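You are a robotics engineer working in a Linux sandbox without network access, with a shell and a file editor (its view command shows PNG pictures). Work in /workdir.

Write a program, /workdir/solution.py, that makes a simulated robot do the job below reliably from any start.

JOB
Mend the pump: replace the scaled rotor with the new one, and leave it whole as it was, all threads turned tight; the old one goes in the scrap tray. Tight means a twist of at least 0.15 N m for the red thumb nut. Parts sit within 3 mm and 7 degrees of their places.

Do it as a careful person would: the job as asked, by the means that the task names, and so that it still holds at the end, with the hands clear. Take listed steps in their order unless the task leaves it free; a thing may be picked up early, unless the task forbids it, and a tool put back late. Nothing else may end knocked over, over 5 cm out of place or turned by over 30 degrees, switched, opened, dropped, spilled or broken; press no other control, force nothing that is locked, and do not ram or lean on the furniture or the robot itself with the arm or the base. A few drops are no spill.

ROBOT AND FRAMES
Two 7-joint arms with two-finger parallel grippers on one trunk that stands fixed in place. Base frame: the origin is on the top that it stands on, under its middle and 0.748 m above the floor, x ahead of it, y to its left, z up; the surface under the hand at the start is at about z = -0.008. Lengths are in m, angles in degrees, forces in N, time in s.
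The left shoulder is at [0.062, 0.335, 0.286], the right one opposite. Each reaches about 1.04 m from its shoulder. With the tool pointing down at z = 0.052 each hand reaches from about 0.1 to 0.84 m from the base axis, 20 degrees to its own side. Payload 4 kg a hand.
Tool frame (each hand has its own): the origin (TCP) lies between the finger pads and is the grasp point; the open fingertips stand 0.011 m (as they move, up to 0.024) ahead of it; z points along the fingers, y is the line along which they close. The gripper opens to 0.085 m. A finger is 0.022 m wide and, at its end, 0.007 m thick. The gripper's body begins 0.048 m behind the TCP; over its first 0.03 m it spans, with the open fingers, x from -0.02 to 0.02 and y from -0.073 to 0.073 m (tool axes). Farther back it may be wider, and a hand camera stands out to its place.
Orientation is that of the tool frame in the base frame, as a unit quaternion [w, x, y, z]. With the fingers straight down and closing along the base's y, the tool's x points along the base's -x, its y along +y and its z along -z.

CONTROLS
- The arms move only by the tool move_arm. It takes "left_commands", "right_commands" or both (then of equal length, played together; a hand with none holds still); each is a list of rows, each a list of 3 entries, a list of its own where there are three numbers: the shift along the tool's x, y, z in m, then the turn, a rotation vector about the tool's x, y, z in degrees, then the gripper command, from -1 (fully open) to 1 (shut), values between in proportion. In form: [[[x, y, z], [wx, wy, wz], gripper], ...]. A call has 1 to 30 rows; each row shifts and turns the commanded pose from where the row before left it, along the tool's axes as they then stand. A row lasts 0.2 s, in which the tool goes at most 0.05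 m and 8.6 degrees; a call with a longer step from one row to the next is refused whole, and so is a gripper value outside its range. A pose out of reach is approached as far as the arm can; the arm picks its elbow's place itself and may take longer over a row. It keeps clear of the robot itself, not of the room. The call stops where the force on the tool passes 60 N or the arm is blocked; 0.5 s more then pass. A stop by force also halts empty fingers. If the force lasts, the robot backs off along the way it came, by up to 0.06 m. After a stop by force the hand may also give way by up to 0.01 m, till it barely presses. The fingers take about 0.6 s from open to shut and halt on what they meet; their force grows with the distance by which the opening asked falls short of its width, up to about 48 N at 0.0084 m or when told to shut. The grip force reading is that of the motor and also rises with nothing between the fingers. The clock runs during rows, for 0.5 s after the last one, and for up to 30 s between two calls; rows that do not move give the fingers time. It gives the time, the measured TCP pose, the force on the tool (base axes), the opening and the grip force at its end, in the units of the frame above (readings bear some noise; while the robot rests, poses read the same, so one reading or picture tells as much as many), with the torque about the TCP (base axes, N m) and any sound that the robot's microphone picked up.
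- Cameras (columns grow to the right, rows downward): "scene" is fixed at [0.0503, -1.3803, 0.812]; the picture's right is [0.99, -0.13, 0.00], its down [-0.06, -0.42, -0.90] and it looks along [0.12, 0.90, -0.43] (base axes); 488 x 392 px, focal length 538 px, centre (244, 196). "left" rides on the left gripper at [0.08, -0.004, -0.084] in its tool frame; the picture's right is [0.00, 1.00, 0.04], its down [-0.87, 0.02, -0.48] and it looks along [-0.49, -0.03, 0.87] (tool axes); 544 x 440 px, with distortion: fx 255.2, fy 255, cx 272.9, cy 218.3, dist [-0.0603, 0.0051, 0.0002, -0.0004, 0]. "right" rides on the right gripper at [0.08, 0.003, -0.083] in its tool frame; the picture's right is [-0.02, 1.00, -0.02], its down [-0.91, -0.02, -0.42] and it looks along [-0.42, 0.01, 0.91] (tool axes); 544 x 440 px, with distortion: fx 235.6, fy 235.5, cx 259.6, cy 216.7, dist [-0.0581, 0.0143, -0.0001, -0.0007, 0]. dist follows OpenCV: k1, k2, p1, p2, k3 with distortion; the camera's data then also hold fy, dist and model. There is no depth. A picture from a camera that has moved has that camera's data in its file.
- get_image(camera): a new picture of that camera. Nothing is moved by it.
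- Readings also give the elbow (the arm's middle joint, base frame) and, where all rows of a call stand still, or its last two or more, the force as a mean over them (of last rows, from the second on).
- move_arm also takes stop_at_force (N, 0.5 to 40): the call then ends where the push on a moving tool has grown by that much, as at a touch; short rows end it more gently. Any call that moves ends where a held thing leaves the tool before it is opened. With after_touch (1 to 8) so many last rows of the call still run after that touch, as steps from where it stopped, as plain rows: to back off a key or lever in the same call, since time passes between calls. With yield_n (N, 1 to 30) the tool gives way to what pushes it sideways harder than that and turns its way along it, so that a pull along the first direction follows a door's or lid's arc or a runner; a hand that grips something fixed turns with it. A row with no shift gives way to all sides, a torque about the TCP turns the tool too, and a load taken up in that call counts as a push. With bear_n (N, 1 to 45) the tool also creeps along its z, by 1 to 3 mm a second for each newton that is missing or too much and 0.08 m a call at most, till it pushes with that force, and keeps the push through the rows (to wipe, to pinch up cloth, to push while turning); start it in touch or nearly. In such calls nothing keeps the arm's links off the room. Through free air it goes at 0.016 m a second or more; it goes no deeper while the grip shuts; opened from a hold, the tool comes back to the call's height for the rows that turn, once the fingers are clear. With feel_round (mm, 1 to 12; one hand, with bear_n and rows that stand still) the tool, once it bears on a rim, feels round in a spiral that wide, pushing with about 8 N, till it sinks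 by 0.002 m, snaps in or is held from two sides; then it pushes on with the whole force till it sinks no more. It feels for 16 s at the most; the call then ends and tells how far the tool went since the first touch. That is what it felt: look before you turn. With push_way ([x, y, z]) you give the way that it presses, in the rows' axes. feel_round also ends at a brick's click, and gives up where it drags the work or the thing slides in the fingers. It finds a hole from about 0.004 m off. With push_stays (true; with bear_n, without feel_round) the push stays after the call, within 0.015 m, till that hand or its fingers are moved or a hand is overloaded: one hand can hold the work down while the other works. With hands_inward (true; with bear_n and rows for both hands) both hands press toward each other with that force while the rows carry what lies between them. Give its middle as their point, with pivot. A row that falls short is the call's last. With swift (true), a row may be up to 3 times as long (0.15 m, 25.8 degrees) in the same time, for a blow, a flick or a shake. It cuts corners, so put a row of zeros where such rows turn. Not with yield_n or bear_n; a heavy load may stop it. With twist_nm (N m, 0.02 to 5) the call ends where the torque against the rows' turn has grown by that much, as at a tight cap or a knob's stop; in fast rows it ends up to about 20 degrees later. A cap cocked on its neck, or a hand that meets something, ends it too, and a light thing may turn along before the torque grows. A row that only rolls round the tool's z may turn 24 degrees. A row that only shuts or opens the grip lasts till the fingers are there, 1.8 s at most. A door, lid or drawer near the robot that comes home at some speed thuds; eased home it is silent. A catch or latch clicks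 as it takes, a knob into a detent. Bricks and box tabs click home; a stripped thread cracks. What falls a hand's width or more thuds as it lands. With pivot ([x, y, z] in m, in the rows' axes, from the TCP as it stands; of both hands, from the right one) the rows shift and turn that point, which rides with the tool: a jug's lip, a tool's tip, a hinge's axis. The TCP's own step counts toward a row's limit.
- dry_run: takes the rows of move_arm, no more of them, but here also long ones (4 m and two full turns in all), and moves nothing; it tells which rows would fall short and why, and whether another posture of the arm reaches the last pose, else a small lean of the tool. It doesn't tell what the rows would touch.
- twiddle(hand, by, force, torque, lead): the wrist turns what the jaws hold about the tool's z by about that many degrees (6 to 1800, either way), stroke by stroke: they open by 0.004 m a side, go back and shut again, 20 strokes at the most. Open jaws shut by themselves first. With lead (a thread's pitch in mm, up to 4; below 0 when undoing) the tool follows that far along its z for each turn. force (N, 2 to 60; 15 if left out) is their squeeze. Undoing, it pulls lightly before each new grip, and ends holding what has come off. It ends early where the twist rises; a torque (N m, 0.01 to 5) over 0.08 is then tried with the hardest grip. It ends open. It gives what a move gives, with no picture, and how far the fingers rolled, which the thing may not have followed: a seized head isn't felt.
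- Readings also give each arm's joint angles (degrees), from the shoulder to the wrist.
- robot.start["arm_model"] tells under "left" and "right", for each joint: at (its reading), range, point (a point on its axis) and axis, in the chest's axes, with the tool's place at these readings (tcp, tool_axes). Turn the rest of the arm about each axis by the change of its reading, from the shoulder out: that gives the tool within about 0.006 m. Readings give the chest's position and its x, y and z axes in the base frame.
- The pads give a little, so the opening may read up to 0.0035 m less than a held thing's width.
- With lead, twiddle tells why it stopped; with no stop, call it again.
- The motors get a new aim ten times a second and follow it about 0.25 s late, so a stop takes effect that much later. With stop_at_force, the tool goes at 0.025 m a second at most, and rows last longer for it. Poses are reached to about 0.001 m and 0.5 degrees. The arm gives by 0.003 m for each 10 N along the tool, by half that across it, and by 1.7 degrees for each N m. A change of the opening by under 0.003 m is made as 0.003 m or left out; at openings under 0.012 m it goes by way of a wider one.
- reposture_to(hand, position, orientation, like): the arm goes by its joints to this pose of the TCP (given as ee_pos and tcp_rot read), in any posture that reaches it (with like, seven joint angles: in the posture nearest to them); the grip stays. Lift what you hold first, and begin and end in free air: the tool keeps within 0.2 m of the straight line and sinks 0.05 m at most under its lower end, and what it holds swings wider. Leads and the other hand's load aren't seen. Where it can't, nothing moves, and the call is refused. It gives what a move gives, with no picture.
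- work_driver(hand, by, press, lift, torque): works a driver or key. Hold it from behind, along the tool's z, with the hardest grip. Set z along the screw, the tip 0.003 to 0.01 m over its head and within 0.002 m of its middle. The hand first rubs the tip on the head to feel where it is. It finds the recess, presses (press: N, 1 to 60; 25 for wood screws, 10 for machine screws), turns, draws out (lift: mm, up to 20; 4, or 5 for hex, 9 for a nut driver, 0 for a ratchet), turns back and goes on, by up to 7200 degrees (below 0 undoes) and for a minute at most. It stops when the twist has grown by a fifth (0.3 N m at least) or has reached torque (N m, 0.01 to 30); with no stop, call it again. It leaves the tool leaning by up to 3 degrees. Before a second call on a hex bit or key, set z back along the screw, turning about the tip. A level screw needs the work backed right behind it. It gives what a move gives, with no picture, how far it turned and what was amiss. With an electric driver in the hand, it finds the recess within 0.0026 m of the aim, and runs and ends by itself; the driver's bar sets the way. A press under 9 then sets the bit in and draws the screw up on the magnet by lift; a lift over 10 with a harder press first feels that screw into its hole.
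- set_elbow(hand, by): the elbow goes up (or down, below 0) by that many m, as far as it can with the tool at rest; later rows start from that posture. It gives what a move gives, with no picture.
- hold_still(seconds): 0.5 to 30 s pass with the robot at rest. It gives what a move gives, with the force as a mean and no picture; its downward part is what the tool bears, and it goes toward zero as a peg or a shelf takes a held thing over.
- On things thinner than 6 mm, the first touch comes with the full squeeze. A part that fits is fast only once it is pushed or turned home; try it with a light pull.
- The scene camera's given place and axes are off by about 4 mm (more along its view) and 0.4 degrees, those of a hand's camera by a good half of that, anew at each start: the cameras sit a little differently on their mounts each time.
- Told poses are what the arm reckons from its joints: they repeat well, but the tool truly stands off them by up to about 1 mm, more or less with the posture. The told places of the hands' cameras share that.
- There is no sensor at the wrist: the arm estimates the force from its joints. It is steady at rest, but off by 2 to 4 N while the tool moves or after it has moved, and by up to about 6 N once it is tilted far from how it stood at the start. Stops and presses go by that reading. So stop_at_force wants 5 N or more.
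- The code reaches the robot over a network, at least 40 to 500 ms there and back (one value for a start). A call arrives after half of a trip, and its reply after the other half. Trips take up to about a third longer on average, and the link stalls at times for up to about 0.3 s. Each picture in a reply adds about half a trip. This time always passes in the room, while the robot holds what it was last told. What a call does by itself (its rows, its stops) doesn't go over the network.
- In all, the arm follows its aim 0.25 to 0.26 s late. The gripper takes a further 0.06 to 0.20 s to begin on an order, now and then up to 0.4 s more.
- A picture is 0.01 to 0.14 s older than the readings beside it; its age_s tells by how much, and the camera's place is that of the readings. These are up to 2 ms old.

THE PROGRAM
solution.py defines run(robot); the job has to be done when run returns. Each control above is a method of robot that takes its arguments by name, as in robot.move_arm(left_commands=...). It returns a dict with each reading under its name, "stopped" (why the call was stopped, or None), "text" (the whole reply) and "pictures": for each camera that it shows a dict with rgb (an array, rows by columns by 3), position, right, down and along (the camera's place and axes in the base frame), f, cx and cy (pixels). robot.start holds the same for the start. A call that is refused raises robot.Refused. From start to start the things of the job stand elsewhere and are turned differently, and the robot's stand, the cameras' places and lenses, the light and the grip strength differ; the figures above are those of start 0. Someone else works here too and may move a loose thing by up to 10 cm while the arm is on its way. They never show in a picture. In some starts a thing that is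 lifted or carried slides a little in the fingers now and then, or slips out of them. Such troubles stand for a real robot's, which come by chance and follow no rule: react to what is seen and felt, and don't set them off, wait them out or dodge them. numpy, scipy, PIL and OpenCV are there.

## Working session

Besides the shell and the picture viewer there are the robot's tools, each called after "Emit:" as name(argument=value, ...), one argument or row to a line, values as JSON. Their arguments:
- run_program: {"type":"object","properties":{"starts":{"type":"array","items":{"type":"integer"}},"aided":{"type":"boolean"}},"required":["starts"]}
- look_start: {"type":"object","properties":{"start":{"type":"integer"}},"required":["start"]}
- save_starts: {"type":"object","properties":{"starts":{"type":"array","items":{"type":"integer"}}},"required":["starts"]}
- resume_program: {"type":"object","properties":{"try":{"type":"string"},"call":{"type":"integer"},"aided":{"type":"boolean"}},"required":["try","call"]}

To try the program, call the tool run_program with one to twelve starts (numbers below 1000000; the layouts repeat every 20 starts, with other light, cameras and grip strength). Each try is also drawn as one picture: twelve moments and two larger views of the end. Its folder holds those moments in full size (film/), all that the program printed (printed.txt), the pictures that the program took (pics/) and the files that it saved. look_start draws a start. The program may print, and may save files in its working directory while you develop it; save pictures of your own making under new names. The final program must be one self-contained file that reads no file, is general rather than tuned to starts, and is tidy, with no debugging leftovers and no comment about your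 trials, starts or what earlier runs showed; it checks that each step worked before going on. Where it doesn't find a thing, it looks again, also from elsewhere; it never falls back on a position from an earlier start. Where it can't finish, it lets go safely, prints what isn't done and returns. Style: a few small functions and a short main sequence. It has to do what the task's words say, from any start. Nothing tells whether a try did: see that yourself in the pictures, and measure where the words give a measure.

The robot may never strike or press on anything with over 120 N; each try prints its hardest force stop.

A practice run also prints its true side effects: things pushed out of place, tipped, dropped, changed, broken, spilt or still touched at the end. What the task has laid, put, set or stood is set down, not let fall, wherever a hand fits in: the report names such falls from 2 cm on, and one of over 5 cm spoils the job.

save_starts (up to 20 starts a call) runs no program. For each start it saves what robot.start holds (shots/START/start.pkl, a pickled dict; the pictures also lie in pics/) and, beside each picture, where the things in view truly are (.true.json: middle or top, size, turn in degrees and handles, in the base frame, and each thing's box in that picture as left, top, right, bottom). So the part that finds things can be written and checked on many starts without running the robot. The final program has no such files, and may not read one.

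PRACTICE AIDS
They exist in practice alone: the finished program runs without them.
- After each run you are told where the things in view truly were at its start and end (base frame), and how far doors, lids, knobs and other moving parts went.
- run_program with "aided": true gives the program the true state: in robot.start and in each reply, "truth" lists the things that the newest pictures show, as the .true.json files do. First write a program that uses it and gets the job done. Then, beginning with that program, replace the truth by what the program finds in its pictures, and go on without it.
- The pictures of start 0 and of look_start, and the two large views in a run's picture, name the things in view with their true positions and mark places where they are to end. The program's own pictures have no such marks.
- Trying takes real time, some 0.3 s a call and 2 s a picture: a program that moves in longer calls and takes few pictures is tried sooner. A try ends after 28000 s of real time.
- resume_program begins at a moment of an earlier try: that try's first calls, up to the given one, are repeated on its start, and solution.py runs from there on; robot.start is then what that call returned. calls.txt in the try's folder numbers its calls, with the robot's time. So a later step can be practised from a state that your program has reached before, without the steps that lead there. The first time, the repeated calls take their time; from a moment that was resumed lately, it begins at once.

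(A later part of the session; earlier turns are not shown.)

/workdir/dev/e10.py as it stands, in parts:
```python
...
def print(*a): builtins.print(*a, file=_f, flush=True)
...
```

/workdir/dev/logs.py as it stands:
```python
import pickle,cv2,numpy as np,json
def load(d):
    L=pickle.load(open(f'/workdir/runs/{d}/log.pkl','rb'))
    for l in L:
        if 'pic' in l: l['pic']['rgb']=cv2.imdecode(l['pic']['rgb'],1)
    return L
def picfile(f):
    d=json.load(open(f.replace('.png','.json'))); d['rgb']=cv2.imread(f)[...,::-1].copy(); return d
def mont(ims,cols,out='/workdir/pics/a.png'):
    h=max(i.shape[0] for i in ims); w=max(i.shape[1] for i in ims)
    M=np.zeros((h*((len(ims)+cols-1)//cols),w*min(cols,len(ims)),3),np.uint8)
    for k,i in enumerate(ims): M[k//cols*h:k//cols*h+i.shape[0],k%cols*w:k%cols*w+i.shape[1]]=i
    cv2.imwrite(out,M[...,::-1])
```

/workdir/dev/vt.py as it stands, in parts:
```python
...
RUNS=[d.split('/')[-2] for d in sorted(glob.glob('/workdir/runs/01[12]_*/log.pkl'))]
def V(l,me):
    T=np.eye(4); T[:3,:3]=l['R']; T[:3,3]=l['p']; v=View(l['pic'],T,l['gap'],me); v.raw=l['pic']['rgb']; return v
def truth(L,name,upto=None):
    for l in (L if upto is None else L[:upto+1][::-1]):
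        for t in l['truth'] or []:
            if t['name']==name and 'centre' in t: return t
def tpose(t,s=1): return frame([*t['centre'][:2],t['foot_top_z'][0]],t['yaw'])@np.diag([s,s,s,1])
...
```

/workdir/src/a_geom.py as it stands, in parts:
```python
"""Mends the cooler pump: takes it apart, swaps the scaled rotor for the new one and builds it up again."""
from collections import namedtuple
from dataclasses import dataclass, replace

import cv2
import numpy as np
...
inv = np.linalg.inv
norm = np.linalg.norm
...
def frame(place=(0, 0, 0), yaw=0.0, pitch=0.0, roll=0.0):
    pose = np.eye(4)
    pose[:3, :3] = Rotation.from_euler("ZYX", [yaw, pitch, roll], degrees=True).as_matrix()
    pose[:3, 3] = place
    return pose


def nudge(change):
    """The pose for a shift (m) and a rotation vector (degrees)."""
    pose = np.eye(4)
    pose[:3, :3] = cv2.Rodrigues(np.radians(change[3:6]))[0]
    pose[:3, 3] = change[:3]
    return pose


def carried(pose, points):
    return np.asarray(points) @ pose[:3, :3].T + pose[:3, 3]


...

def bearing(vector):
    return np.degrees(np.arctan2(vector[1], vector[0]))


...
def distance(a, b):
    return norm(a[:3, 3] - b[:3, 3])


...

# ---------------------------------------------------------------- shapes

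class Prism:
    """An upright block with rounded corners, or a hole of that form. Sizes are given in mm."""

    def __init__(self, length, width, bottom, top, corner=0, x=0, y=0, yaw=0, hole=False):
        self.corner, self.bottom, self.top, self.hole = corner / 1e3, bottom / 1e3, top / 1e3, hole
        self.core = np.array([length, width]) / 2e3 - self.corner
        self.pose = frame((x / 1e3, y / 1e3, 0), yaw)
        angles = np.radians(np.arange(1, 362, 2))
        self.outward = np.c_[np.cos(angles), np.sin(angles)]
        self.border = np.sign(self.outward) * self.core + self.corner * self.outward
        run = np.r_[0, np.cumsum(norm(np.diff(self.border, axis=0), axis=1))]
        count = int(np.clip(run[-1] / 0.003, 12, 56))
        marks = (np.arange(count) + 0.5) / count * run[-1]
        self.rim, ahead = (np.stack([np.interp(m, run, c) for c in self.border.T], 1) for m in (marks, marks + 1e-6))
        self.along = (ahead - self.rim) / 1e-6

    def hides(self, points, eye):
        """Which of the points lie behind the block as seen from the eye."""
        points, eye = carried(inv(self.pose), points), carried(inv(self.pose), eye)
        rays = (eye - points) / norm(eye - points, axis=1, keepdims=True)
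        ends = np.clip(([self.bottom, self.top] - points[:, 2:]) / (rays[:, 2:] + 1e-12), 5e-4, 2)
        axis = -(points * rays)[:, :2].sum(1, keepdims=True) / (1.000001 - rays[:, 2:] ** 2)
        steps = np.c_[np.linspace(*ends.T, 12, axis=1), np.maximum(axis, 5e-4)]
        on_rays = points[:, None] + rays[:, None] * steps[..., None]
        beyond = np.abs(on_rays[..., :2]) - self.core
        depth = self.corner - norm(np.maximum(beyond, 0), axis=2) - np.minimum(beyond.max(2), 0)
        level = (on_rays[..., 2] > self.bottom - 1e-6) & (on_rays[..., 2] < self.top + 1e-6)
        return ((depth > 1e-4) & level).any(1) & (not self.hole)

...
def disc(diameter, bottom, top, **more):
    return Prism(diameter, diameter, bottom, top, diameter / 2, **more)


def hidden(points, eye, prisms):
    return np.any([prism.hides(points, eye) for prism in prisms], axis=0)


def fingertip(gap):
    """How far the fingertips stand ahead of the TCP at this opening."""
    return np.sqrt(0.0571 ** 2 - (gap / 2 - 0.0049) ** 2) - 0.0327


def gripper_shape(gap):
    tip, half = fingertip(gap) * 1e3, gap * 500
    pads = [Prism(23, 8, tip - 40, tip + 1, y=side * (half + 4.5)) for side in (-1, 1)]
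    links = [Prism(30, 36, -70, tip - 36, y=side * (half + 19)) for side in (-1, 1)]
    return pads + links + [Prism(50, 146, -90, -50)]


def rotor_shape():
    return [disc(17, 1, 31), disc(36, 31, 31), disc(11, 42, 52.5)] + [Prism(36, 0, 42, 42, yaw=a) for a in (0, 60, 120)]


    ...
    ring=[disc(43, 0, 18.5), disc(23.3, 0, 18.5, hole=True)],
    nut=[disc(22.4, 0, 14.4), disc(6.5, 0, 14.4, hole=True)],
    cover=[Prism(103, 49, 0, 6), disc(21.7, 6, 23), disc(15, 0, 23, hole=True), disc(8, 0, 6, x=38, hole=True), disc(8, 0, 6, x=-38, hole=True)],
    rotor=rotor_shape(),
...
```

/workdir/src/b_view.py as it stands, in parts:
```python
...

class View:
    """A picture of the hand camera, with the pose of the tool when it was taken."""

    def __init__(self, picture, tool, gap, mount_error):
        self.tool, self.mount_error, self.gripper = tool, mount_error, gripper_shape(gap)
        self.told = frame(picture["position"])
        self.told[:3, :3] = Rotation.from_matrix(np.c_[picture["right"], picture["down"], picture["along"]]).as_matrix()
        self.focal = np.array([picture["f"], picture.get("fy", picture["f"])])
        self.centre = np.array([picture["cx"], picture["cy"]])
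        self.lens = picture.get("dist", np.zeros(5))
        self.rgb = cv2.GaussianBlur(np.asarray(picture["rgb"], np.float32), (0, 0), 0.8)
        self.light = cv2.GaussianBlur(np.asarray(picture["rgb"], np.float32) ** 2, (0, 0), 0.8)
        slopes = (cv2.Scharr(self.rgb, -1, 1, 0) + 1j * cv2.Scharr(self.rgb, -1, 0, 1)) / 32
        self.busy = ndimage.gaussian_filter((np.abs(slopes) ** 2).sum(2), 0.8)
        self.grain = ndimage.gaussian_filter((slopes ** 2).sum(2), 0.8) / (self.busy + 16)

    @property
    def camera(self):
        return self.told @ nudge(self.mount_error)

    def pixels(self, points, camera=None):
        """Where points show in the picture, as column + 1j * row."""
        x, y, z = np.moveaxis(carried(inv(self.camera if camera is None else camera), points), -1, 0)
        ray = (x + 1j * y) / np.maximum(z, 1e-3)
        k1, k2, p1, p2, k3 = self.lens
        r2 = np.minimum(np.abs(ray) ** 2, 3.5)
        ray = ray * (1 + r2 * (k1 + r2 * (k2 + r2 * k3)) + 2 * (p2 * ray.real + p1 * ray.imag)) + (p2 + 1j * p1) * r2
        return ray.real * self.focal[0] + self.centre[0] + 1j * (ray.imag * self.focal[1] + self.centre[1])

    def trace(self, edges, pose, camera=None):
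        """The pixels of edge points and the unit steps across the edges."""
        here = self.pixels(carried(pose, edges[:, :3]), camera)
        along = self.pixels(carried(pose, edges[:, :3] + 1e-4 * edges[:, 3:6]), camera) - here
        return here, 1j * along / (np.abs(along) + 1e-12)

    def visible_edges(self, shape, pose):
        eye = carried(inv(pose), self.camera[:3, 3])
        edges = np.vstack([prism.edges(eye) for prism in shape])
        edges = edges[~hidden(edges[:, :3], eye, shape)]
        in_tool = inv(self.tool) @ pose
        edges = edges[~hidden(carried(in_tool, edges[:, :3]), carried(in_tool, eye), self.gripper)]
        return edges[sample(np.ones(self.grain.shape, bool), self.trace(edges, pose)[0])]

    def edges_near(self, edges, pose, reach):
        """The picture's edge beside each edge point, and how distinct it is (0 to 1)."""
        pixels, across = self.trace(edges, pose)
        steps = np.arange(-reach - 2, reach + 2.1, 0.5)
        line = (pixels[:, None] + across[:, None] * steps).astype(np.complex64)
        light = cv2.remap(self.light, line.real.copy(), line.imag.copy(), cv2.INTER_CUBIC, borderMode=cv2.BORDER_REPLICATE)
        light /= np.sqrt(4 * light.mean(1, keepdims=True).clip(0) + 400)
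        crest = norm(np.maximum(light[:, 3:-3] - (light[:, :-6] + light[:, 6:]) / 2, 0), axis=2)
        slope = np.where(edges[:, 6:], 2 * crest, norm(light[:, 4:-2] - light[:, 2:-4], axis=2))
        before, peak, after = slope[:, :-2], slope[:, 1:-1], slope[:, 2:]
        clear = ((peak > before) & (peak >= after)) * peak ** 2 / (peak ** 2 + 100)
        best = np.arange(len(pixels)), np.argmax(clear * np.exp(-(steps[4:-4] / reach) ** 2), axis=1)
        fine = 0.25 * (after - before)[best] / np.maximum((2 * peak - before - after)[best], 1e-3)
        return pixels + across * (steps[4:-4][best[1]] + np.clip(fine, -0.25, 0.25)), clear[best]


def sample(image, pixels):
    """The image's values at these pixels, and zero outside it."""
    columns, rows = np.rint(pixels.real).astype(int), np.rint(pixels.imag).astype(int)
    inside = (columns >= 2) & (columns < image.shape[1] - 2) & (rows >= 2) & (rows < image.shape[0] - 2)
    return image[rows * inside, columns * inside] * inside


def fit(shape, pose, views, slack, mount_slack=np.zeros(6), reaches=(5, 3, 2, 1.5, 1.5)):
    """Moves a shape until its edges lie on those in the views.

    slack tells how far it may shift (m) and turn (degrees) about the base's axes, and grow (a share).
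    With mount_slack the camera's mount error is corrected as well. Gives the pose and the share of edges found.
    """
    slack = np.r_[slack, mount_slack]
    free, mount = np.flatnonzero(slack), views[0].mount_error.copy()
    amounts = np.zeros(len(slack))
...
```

View /workdir/pics/a.png

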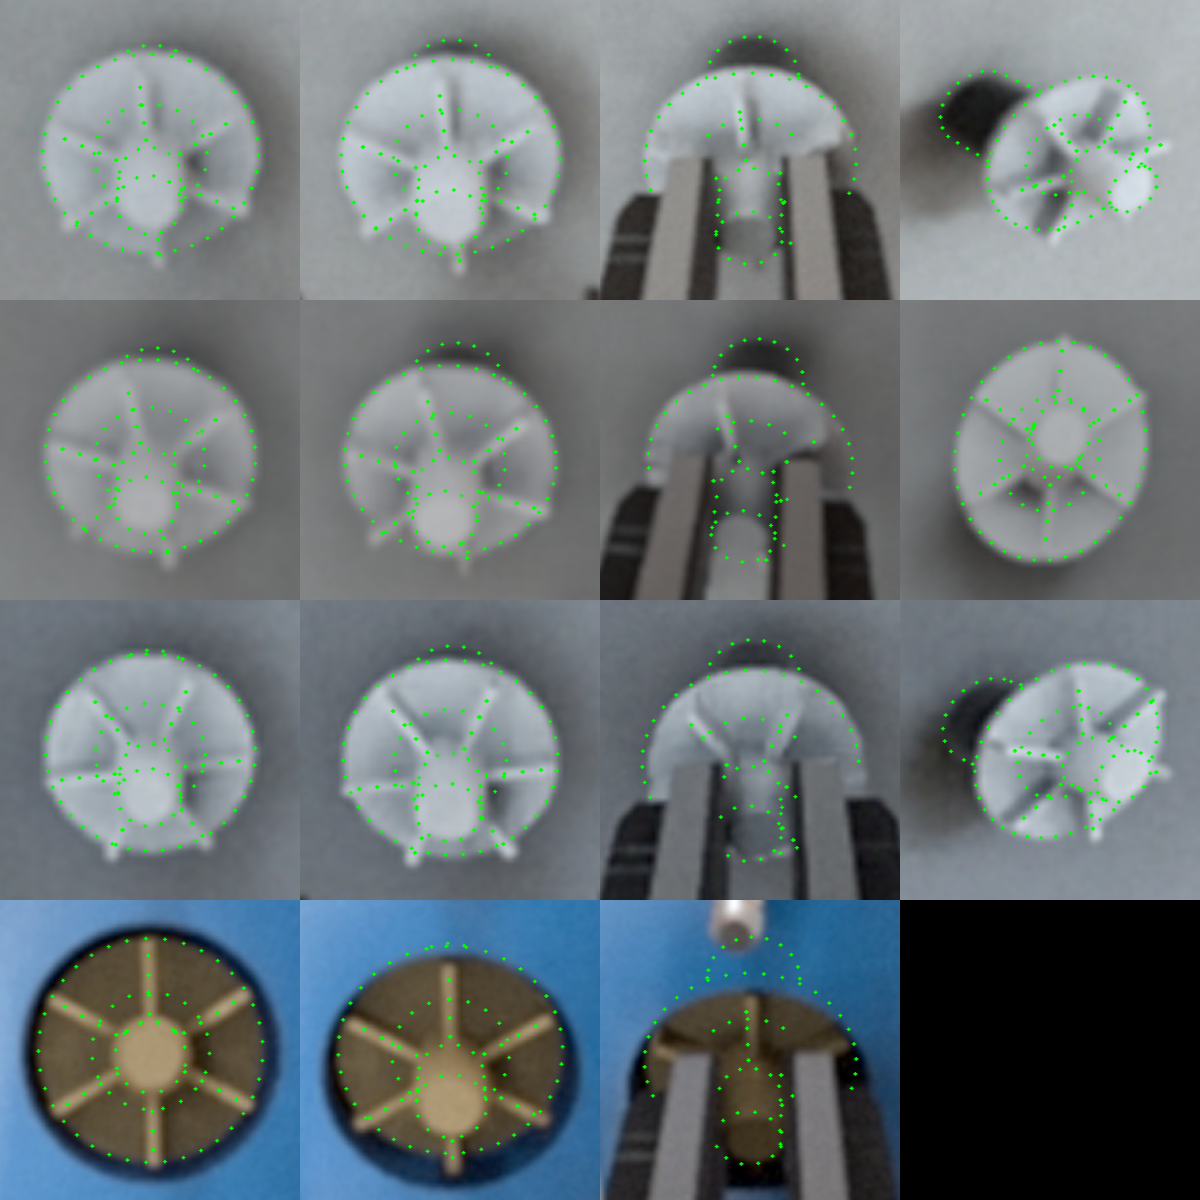

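View /workdir/pics/b.png

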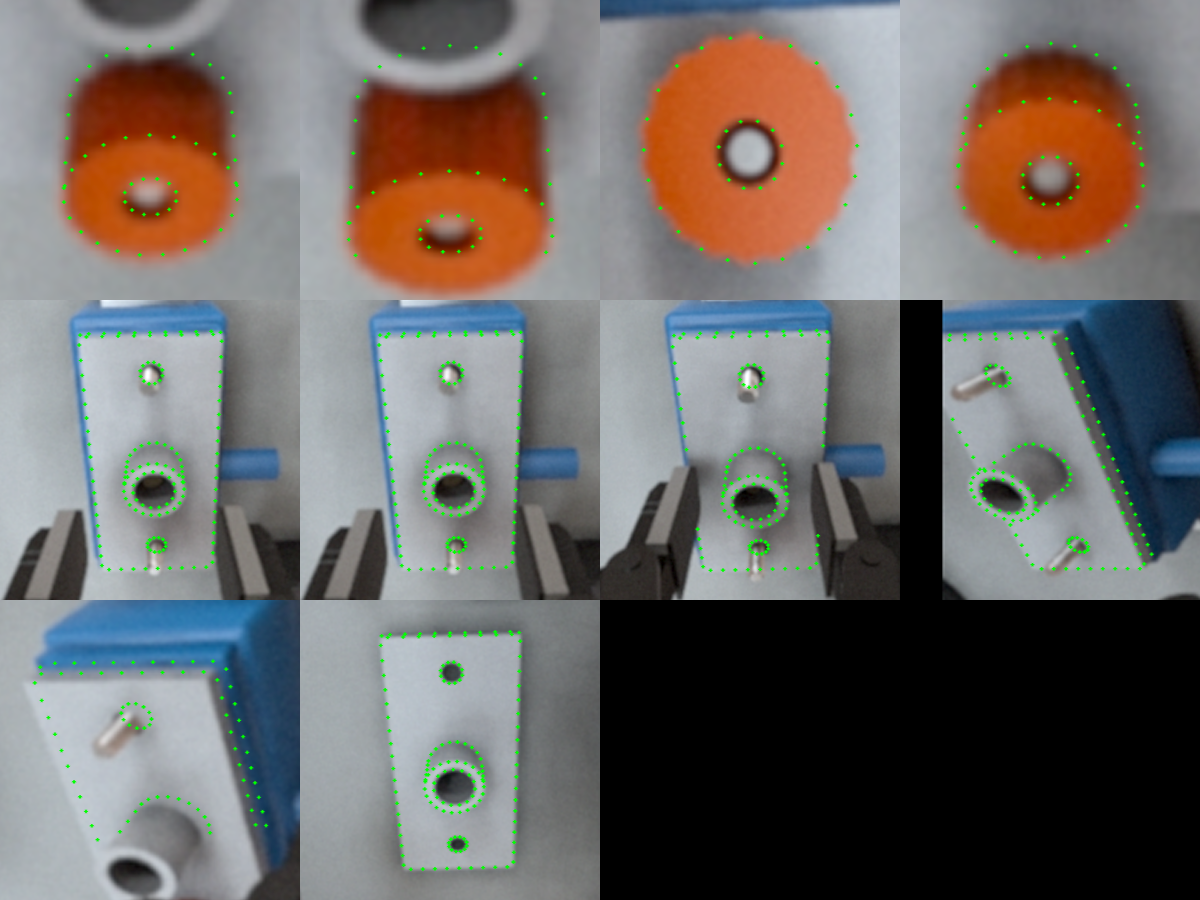

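```bash
cd /workdir && python - <<'E'
s=open('src/a_geom.py').read()
s=s.replace("[disc(17, 1, 31), disc(36, 31, 31), disc(11, 42, 52.5)] + [Prism(36, 0, 42, 42, yaw=a)","[disc(17.5, 0.5, 30), disc(36, 32, 32), disc(10.5, 31, 52.3)] + [Prism(35, 0, 41, 41, yaw=a)")
s=s.replace("disc(22.4, 0, 14.4), disc(6.5, 0, 14.4,","disc(22.2, 1.5, 14.8), disc(6.7, 0, 14.8,")
s=s.replace("Prism(103, 49, 0, 6), disc(21.7, 6, 23), disc(15, 0, 23, hole=True), disc(8, 0, 6, x=38, hole=True), disc(8, 0, 6, x=-38","Prism(102.6, 49, 0, 5.8), disc(21.5, 5.8, 22.5), disc(15, 0, 22.5, hole=True), disc(8, 0, 5.8, x=38, hole=True), disc(8, 0, 5.8, x=-38")
open('src/a_geom.py','w').write(s)
E
cat > src/c_map.py <<'E'


def table_mask(view, known):
    """The bare table in a view: the smooth, grey patch that holds most of the known table points."""
    smooth = view.busy < 4 * np.percentile(view.busy, 40) + 6
    smooth = ndimage.binary_erosion(ndimage.binary_closing(smooth), iterations=2)
    patches = ndimage.label(smooth)[0]
    hits = np.bincount(sample(patches, view.pixels(known)), minlength=2)[1:]
    return (patches == hits.argmax() + 1) & (hits.max() > 20)
E
cat > dev/t4.py <<'E'
from vt import *
ims=[]; C={}
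for d in RUNS:
    L=load(d); t=truth(L,'pump strainer'); me=np.zeros(6); z0=truth(L,'new rotor')['foot_top_z'][0]
    vs=[V(l,me) for l in L if l['tag'] in('survey','cal')]
    g=np.stack(np.meshgrid(np.arange(-.1,1,.005),np.arange(-.6,.6,.005),[z0],indexing='ij'),-1)[:,:,0]
    r=norm(g[...,:2]-t['centre'][:2],axis=2); known=g[(r>.09)&(r<.2)]
    for k in (1,3):
        v=vs[k]; m=table_mask(v,known); im=v.raw.copy(); im[m,1]=np.minimum(im[m,1]+60.,255); ims.append(cv2.resize(im,None,fx=.42,fy=.42,interpolation=cv2.INTER_AREA))
    print(d,np.percentile(vs[3].busy,40).round(1),end='; ')
    for i,l in enumerate(L):
        if l['side']!='right' or l['tag'] in('carry','set'): continue
        v=None
        for t in l['truth'] or []:
            off={'pump strainer':[0,0,.04],'new rotor':[0,0,.045],'filter ring':[0,.016,.018],'scrap tray':[0,0,.004],'rotor stand':[0,0,.021]}.get(t['name'])
            if off and 'centre' in t:
                v=v or V(l,me); p=carried(tpose(t),[off])
                if hidden(carried(inv(v.tool),p),carried(inv(v.tool),v.camera[:3,3]),v.gripper)[0]: continue
                c=sample(v.rgb[...,0],v.pixels(p)),sample(v.rgb[...,1],v.pixels(p)),sample(v.rgb[...,2],v.pixels(p))
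                if c[0][0]>0: C.setdefault(t['name'],[]).append(np.ravel(c)/np.median(v.rgb[:220].reshape(-1,3),0))
for k,c in C.items():
    c=np.array(c); print('\n',k,len(c)); 
    for n,x in (('val',c.max(1)),('g/r',c[:,1]/c[:,0]),('b/r',c[:,2]/c[:,0])): print('  ',n,np.percentile(x,[1,5,25,50,75,95,99]).round(2))
mont(ims,7)
E
cd dev && python t4.py
```

```text
011_start0 1.8; 011_start1 0.5; 011_start2 1.1; 011_start3 2.1; 011_start4 0.6; 011_start5 3.1; 011_start6 1.5; 011_start7 2.1; 011_start8 0.4; 011_start9 0.7; 012_start10 2.1; 012_start12 0.8; 012_start13 4.4; 012_start14 1.1; 012_start15 4.8; 012_start16 1.5; 012_start17 1.4; 012_start18 1.7; 012_start19 1.3; 012_start21 0.9; 012_start29 3.7; 012_start51 4.7; 
 new rotor 365
   val [0.62 0.95 1.27 1.43 1.58 1.8  1.92]
   g/r [0.93 0.96 0.98 0.99 1.01 1.03 1.05]
   b/r [0.89 0.93 0.98 1.   1.02 1.06 1.09]

 pump strainer 380
   val [0.2  0.24 0.36 0.45 0.53 0.68 0.77]
   g/r [0.83 0.9  0.96 0.99 1.   1.03 1.09]
   b/r [0.8  0.87 0.96 0.99 1.02 1.06 1.13]

 rotor stand 206
   val [0.1  0.15 0.28 0.52 0.68 1.38 1.69]
   g/r [0.26 0.32 0.65 0.77 0.82 0.84 0.88]
   b/r [0.   0.02 0.24 0.5  0.59 0.7  0.72]

 scrap tray 212
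   val [0.49 1.28 1.4  1.61 1.74 1.86 1.94]
   g/r [0.44 0.47 0.52 0.58 0.65 0.7  0.76]
   b/r [0.01 0.1  0.28 0.41 0.48 0.56 0.71]

 filter ring 166
   val [0.23 0.33 0.51 1.16 1.57 1.75 1.84]
   g/r [0.7  0.72 0.78 0.84 0.94 1.   1.15]
   b/r [0.01 0.03 0.23 0.41 0.91 1.01 1.19]
```

View /workdir/pics/a.png

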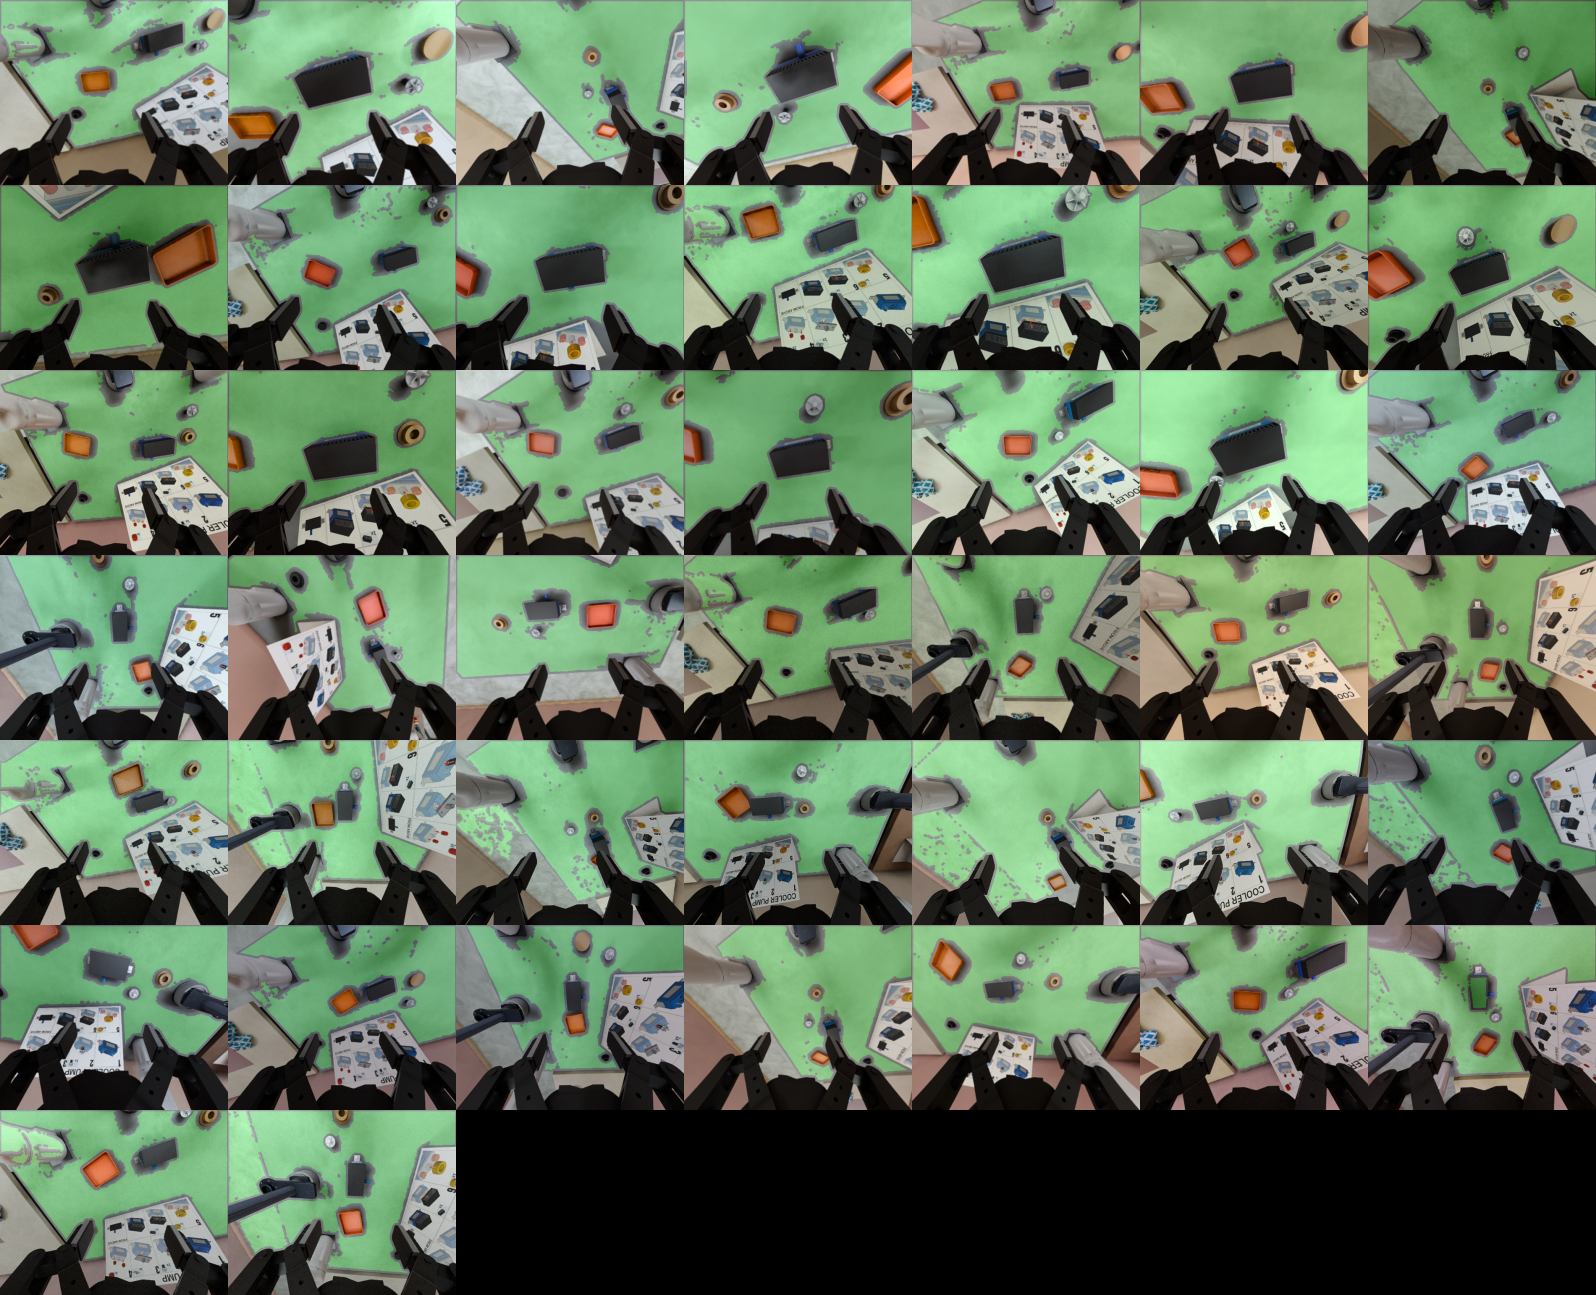

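```bash
cd /workdir && python - <<'E'
s=open('src/a_geom.py').read()
s=s[:s.index('def rotor_shape')].rstrip()+'\n'
s=s.replace('''def bearing(vector):
    return np.degrees(np.arctan2(vector[1], vector[0]))
''','''def bearing(vectors):
    return np.degrees(np.arctan2(vectors[..., 1], vectors[..., 0]))


def heading(poses):
    """Where the x axis points on the table, however far the pose is pitched."""
    return bearing(poses[..., :3, 1] * np.sign(poses[..., 2, 2:3] + 0.2)) - 90
''')
s=s.replace('''# ---------------------------------------------------------------- shapes
''','''def grid(middle, reach, step):
    """A level square of points round the middle."""
    offsets = np.arange(-reach, reach + step / 2, step)
    return np.stack(np.meshgrid(offsets, offsets, [0], indexing="ij"), -1)[:, :, 0] + middle


# ---------------------------------------------------------------- shapes
''')
s=s.replace('''x=0, y=0, yaw=0, hole=False):
''','''x=0, y=0, yaw=0, hole=False):
        self.sizes, self.yaw = np.array([length, width, bottom, top, corner, x, y]), yaw
''')
s=s.replace('''    def hides(self''','''    def scaled(self, by):
        return Prism(*self.sizes * by, self.yaw, self.hole)

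    def hides(self''')
s=s.replace('''def fingertip(gap)''','''def outline(shape):
    """Points on the upper and lower rims of a shape's blocks."""
    return np.vstack([carried(p.pose, np.insert(p.rim, 2, z, axis=1)) for p in shape if not p.hole for z in (p.bottom, p.top)])


def fingertip(gap)''')
s+='''

# ---------------------------------------------------------------- the things of the job

@dataclass(eq=False)
class Part:
    """Lengths are those of a pump of nominal size; colours are ranges of brightness, green / red and blue / red."""
    name: str
    shape: list
    colour: tuple
    symmetry: float            # it looks the same when turned by this angle
    width: float = 0.0         # where the fingers take it
    hold: float = 0.0          # height of the fingertips above its foot
    entry: float = 0.0         # how far it slides down into its seat
    seat: np.ndarray = None    # where it belongs
    pose: np.ndarray = None    # where it was last seen
    squeeze: float = 0.010     # by how much the jaws aim under its width

    def sized(self, pump, size):
        return replace(self, shape=[prism.scaled(size) for prism in self.shape], width=self.width * size,
                       hold=self.hold * size, entry=self.entry * size, seat=pump @ frame(self.seat[:3, 3] * size))


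BLACK = (0.0, 0.6, 0.55), (0.85, 1.4, 1.5)
PALE = (0.55, 0.85, 0.8), (4.0, 1.2, 1.35)
RED = (0.15, 0.0, 0.0), (4.0, 0.62, 0.55)
ORANGE = (0.4, 0.2, 0.0), (4.0, 0.8, 0.68)
YELLOW = (0.25, 0.66, 0.0), (4.0, 1.15, 0.62)
BROWN = (0.1, 0.55, 0.0), (4.0, 0.97, 0.8)
ROUND = 15

ROTOR_SHAPE = [disc(17.5, 0.5, 30), disc(36, 32, 32), disc(10.5, 31, 52.3)] + [Prism(35, 0, 41, 41, yaw=a) for a in (0, 60, 120)]
COVER_SHAPE = [Prism(102.6, 49, 0, 5.8), disc(21.5, 5.8, 22.5), disc(15, 0, 22.5, hole=True),
               disc(8, 0, 5.8, x=38, hole=True), disc(8, 0, 5.8, x=-38, hole=True)]
STRAINER = Part("strainer", [Prism(114.4, 59.2, 0, 41)], BLACK, 180, 0.0595, 0.018, 0.035, frame((0, 0, 0.051)))
RING = Part("filter ring", [disc(43, 0, 18.5), disc(23.3, 0, 18.5, hole=True)], YELLOW, ROUND, 0.043, 0.003, 0.017,
            frame((0, 0, 0.0655)), squeeze=0.0016)
NUTS = [Part("thumb nut", [disc(22.2, 1.5, 14.8), disc(6.7, 0, 14.8, hole=True)], RED, ROUND, 0.0222, 0.003, 0.014,
             frame((x, 0, 0.0652))) for x in (0.038, -0.038)]
COVER = Part("cover", COVER_SHAPE, PALE, 180, 0.0217, 0.009, 0.02, frame((0, 0, 0.059)))
OLD_ROTOR = Part("scaled rotor", ROTOR_SHAPE, BROWN, 60, 0.0113, 0.0435, 0.042, frame((0, 0, 0.0175)))
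NEW_ROTOR = replace(OLD_ROTOR, name="new rotor", colour=PALE)
TRAY = Part("scrap tray", [Prism(125, 97, 24, 24, 10)], ORANGE, 180)
PUMP_HEIGHT = 0.092
TRAY_FLOOR = 0.004
THREAD_PITCH = 0.00125
THREAD_LENGTH = 0.007
'''
open('src/a_geom.py','w').write(s)

s=open('src/b_view.py').read()
a=s.index('class View'); b=s.index('        self.told = frame')
s=s[:a]+'''class Camera:
    """What all pictures of the hand camera share: the error of its mount and the colour of the table."""

    def __init__(self):
        self.error, self.greys = np.zeros(6), []


class View:
    """A picture of the hand camera, with the pose of the tool when it was taken."""

    def __init__(self, camera, picture, tool, gap):
        self.camera, self.tool, self.gripper = camera, tool, gripper_shape(gap)
'''+s[b:]
s=s.replace('''
    @property
    def camera(self):
        return self.told @ nudge(self.mount_error)

    def pixels(self, points, camera=None):''','''        camera.greys.append(np.median(self.rgb[:len(self.rgb) // 2], axis=(0, 1)))

    @property
    def pose(self):
        return self.told @ nudge(self.camera.error)

    def coloured(self, colour):
        red, green, blue = np.moveaxis((self.rgb + 1) / np.median(self.camera.greys, axis=0), -1, 0)
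        return cv2.inRange(np.dstack([np.maximum(red, blue), green / red, blue / red]), *colour) > 0

    def pixels(self, points):''')
s=s.replace("inv(self.camera if camera is None else camera)","inv(self.pose)").replace("def trace(self, edges, pose, camera=None)","def trace(self, edges, pose)").replace("]), camera)","]))").replace("self.camera[:3, 3]","self.pose[:3, 3]")
s=s[:s.index('def fit(')]+'''def fit(shape, pose, views, slack, reaches=(5, 3, 2, 1.5), camera_slack=(0,) * 6):
    """Moves a shape until its edges lie on those in the views.

    slack tells how far it may shift (m) and turn (degrees) along level axes, and by what share it may grow.
    With camera_slack the error of the camera's mount is corrected as well.
    """
    camera, slack = views[0].camera, np.r_[slack, camera_slack]
    axes, error = frame(pose[:3, 3], heading(pose)), camera.error
    moves = np.diag(slack)[slack > 0]
    amounts = np.zeros(len(moves))

    def apply(amounts):
        change = amounts @ moves
        camera.error = error + change[7:]
        return axes @ nudge(change) @ np.diag([1 + change[6]] * 3 + [1]) @ inv(axes) @ pose

    def traced(now):
        return np.hstack([view.trace(edges, now) for view, edges in seen])

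    for reach in reaches:
        now = apply(amounts)
        seen = [(view, edges) for view in views if len(edges := view.visible_edges(shape, now))]
        if not seen:
            break
        miss, clear = np.hstack([view.edges_near(edges, now, reach) for view, edges in seen])
        here, across = traced(now)
        rates = np.array([((traced(apply(amounts + unit / 100))[0] - here) / across).real * 100 for unit in np.eye(len(moves))])
        step = np.zeros(len(moves))
        for _ in range(4):
            weighted = rates * clear / (1 + ((miss - step @ rates) / (0.3 * reach)) ** 2)
            step = np.linalg.solve(weighted @ rates.T + np.eye(len(moves)), weighted @ miss - amounts)
        amounts = amounts + step
    return apply(amounts)


def likeness(part, pose, views):
    """How well the views show the part at this pose, from 0 to 1, by its edges and its colour."""
    total, count = 0.0, 8
    for view in views:
        edges = view.visible_edges(part.shape, pose)
        if len(edges) > 8:
            pixels, across = view.trace(edges, pose)
            miss, clear = view.edges_near(edges, pose, 2)
            inside = pixels.mean() + np.outer([0.5, 0.75], pixels - pixels.mean())
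            hue = min(1.0, 2 * sample(view.coloured(part.colour), inside).mean())
            total += hue * np.sum((sample(view.grain, pixels) / across ** 2).real * np.exp(-miss ** 2 / 2) * (clear > 0))
            count += len(edges)
    return total / count


def guesses(part, view, cells, rests):
    """The few poses, each one of the rests at one of the cells, at which the view looks most like the part."""
    middle = carried(rests[0], outline(part.shape)).mean(0) * [0, 0, 1]
    hint = view.coloured(part.colour) & ~view.bare
    cells = cells[sample(ndimage.uniform_filter(hint * 1.0, 15), view.pixels(cells + middle)) > 0.1]
    tiles = np.floor(cells[:, :2] / 0.05) @ [1, 1000]
    found = []
    for tile in (cells[tiles == key] for key in np.unique(tiles)):
        best = 0, None
        for rest in rests:
            edges = view.visible_edges(part.shape, frame(tile.mean(0)) @ rest)[::2]
            across = view.trace(edges, frame(tile.mean(0)) @ rest)[1]
            grain = sample(view.grain, view.pixels(tile[:, None] + carried(rest, edges[:, :3])))
            scores = (grain / across ** 2).real.sum(1) / (len(edges) + 6)
            if scores.max() > best[0]:
                best = scores.max(), frame(tile[scores.argmax()]) @ rest
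        found.append(best)
    return [pose for score, pose in sorted(found, key=lambda guess: -guess[0])[:4] if score > 0.15]
'''
s=s.replace("return pixels + across * (steps[4:-4][best[1]] + np.clip(fine, -0.25, 0.25)), clear[best]","return steps[4:-4][best[1]] + np.clip(fine, -0.25, 0.25), clear[best]")
s=s.replace("The picture's edge beside each edge point, and how distinct it is (0 to 1).","By how many pixels the picture's edge misses each edge point, and how distinct it is (0 to 1).")
s=s.replace('''    def coloured(self''','''    @cached_property
    def bare(self):
        """The bare table: the largest smooth patch of its colour."""
        smooth = (self.busy < 4 * np.percentile(self.busy, 40) + 6) & self.coloured(GREY)
        specks = ndimage.label(~smooth)[0]
        smooth |= (np.bincount(specks.ravel()) < 12)[specks]
        patches = ndimage.label(ndimage.binary_erosion(smooth, iterations=7, border_value=1))[0]
        largest = np.bincount(patches.ravel(), minlength=2)[1:].argmax() + 1
        return ndimage.binary_dilation(patches == largest, iterations=7)

    def coloured(self''')
open('src/b_view.py','w').write(s)
s=open('src/a_geom.py').read()
s=s.replace("from collections import namedtuple\n","").replace("import dataclass, replace\n","import dataclass, replace\nfrom functools import cached_property\n").replace("PALE = ","GREY = (0.45, 0.8, 0.75), (1.7, 1.2, 1.3)\nPALE = ",1)
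open('src/a_geom.py','w').write(s)
s=open('dev/vt.py').read()
s=s.replace("def V(l,me):","def cam(me=None):\n    c=Camera(); c.error=np.zeros(6) if me is None else me; return c\ndef V(l,me):").replace("View(l['pic'],T,l['gap'],me)","View(me,l['pic'],T,l['gap'])")
open('dev/vt.py','w').write(s)
E
cat > src/c_map.py <<'E'


def find_pump(views):
    """The strainer's pose, grown to the pump's size, if at least two views agree on it."""
    lid = replace(STRAINER, shape=[Prism(112, 58, 41, 41)])
    cells = grid((0.4, 0, 0.045), 0.42, 0.005).reshape(-1, 3)
    rests = [frame(yaw=yaw) for yaw in range(0, 180, 6)]
    best, found = 0.35, None
    for guess in [guess for view in views for guess in guesses(lid, view, cells, rests)[:2]]:
        pose = fit(STRAINER.shape, guess, views, (0.01, 0.01, 0.008, 0, 0, 5, 0.05), (8, 5, 3, 2))
        score = sorted(likeness(STRAINER, fit(STRAINER.shape, pose, [view], (0.002, 0.002, 0.002, 0, 0, 0, 0), (3, 2)), [view])
                       for view in views)[-2]
        if score > best:
            best, found = score, pose
    return found
E
cat > dev/t5.py <<'E'
from vt import *
import time
CAL=pickle.load(open('cal.pkl','rb'))
for d in RUNS[int(sys.argv[1])::2]:
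    L=load(d); t=truth(L,'pump strainer'); c=cam(); z0=truth(L,'new rotor')['foot_top_z'][0]; s=t['size'][0]/.115
    vs=[V(l,c) for l in L if l['tag'] in('survey','cal')]; t0=time.time()
    p=find_pump(vs[:3]); o=[d[4:],'%.0fs'%(time.time()-t0)]
    o+=['NONE'] if p is None else [((p-tpose(t))[:3,3]*1e3).round(),[round(float(likeness(STRAINER,p,[v])),1) for v in vs[:3]]]
    if d in CAL: c.error=CAL[d][0]
    for part,name,sl in((NEW_ROTOR.sized(frame(),s),'new rotor',0),(TRAY,'scrap tray',.04)):
        t=tpose(truth(L,name)); t0=time.time(); good=[];bad=[0]
        for v in vs[:4]:
            g=[0]
            for q in guesses(part,v,grid((.4,0,z0),.5,.003 if sl==0 else .005).reshape(-1,3),[frame(yaw=y) for y in np.arange(0,part.symmetry,10 if sl==0 else 6)]):
                q=fit(part.shape,q,[v],(.004,.004,.001,0,0,6,sl)); (g if distance(q,t)<.012 else bad).append(likeness(part,q,[v]))
            good.append(max(g))
        o+=[name[-5:],'%.0fs'%(time.time()-t0),np.round(good,2),'bad %.2f'%max(bad)]
    print(*o,flush=True)
E
cd dev; export OMP_NUM_THREADS=1; (timeout 500 python t5.py 0 >/tmp/0.txt 2>&1 & timeout 500 python t5.py 1; wait; cat /tmp/0.txt)
```

```text
start1 10s [-1.  0.  2.] [0.7, 0.7, 0.7] rotor 15s [0.   0.   0.   0.38] bad 0.30  tray 3s [0.75 0.69 0.61 0.74] bad 0.62
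start3 13s [-2.  0. -1.] [0.5, 0.6, 0.5] rotor 16s [0.   0.37 0.32 0.  ] bad 0.28  tray 5s [0.76 0.55 0.41 0.69] bad 0.55
start5 19s [  3.  -1. -11.] [0.0, 0.7, 0.7] rotor 20s [0.   0.42 0.39 0.51] bad 0.24  tray 6s [0.   0.75 0.65 0.  ] bad 0.52
start7 19s [0. 2. 2.] [0.6, 0.7, 0.6] rotor 24s [0.   0.41 0.35 0.46] bad 0.33  tray 10s [0.72 0.77 0.74 0.  ] bad 0.56
start9 19s [3. 2. 0.] [0.0, 0.7, 0.6] rotor 20s [0.   0.   0.33 0.52] bad 0.32  tray 5s [0.7  0.74 0.76 0.74] bad 0.54
start12 15s [-1.  2. -3.] [0.6, 0.6, 0.6] rotor 21s [0.27 0.   0.   0.24] bad 0.25  tray 5s [0.   0.81 0.72 0.78] bad 0.63
start14 16s [-2. -6. -2.] [0.0, 0.5, 0.5] rotor 22s [0.42 0.   0.   0.  ] bad 0.37  tray 5s [0.73 0.79 0.78 0.73] bad 0.36
start16 15s [-1. -1.  3.] [0.6, 0.6, 0.6] rotor 21s [0.32 0.28 0.37 0.41] bad 0.27  tray 5s [0.74 0.   0.55 0.74] bad 0.43
start18 14s [ 0.  1. -4.] [0.6, 0.7, 0.7] rotor 17s [0.   0.   0.37 0.  ] bad 0.31  tray 3s [0.71 0.62 0.55 0.55] bad 0.59
start21 14s [ 0. -2. -1.] [0.6, 0.6, 0.7] rotor 18s [0.   0.   0.   0.26] bad 0.26  tray 5s [0.74 0.65 0.   0.75] bad 0.55
start51 15s NONE rotor 16s [0.   0.   0.39 0.  ] bad 0.20  tray 5s [0.7  0.79 0.8  0.74] bad 0.58
start0 17s [-0.  0. -0.] [0.0, 0.7, 0.7] rotor 18s [0.   0.31 0.   0.42] bad 0.33  tray 8s [0.6  0.71 0.72 0.65] bad 0.56
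start2 14s [ 3. -4. -2.] [0.6, 0.6, 0.4] rotor 19s [0.   0.   0.26 0.  ] bad 0.24  tray 7s [0.8  0.76 0.76 0.72] bad 0.58
start4 20s [-4.  0.  1.] [0.4, 0.6, 0.6] rotor 18s [0.   0.38 0.39 0.  ] bad 0.39  tray 7s [0.8  0.78 0.76 0.  ] bad 0.65
start6 25s [ 1. -2.  2.] [0.5, 0.7, 0.7] rotor 23s [0.   0.34 0.   0.55] bad 0.23  tray 6s [0.78 0.72 0.79 0.65] bad 0.63
start8 17s [ 2. -1. -5.] [0.5, 0.7, 0.7] rotor 18s [0.   0.33 0.   0.46] bad 0.30  tray 5s [0.8  0.77 0.77 0.  ] bad 0.60
start10 18s [ 2. -2. -8.] [0.3, 0.7, 0.7] rotor 20s [0.   0.32 0.   0.4 ] bad 0.20  tray 6s [0.57 0.73 0.7  0.64] bad 0.44
start13 18s [-7. -1. 18.] [0.0, 0.7, 0.6] rotor 19s [0.   0.39 0.   0.  ] bad 0.20  tray 4s [0.63 0.65 0.6  0.69] bad 0.52
start15 18s [ 0. -3. -1.] [0.7, 0.7, 0.7] rotor 21s [0.   0.   0.   0.37] bad 0.27  tray 5s [0.   0.68 0.78 0.76] bad 0.50
start17 14s [-1. -1. -3.] [0.7, 0.7, 0.7] rotor 17s [0.   0.   0.   0.39] bad 0.27  tray 4s [0.67 0.64 0.59 0.  ] bad 0.54
start19 15s [-1.  1. -0.] [0.6, 0.7, 0.7] rotor 19s [0.4  0.29 0.   0.41] bad 0.30  tray 8s [0.8  0.75 0.8  0.79] bad 0.00
start29 16s [-5. -2.  9.] [0.0, 0.7, 0.6] rotor 19s [0.49 0.   0.   0.3 ] bad 0.32  tray 5s [0.65 0.73 0.72 0.7 ] bad 0.52
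```

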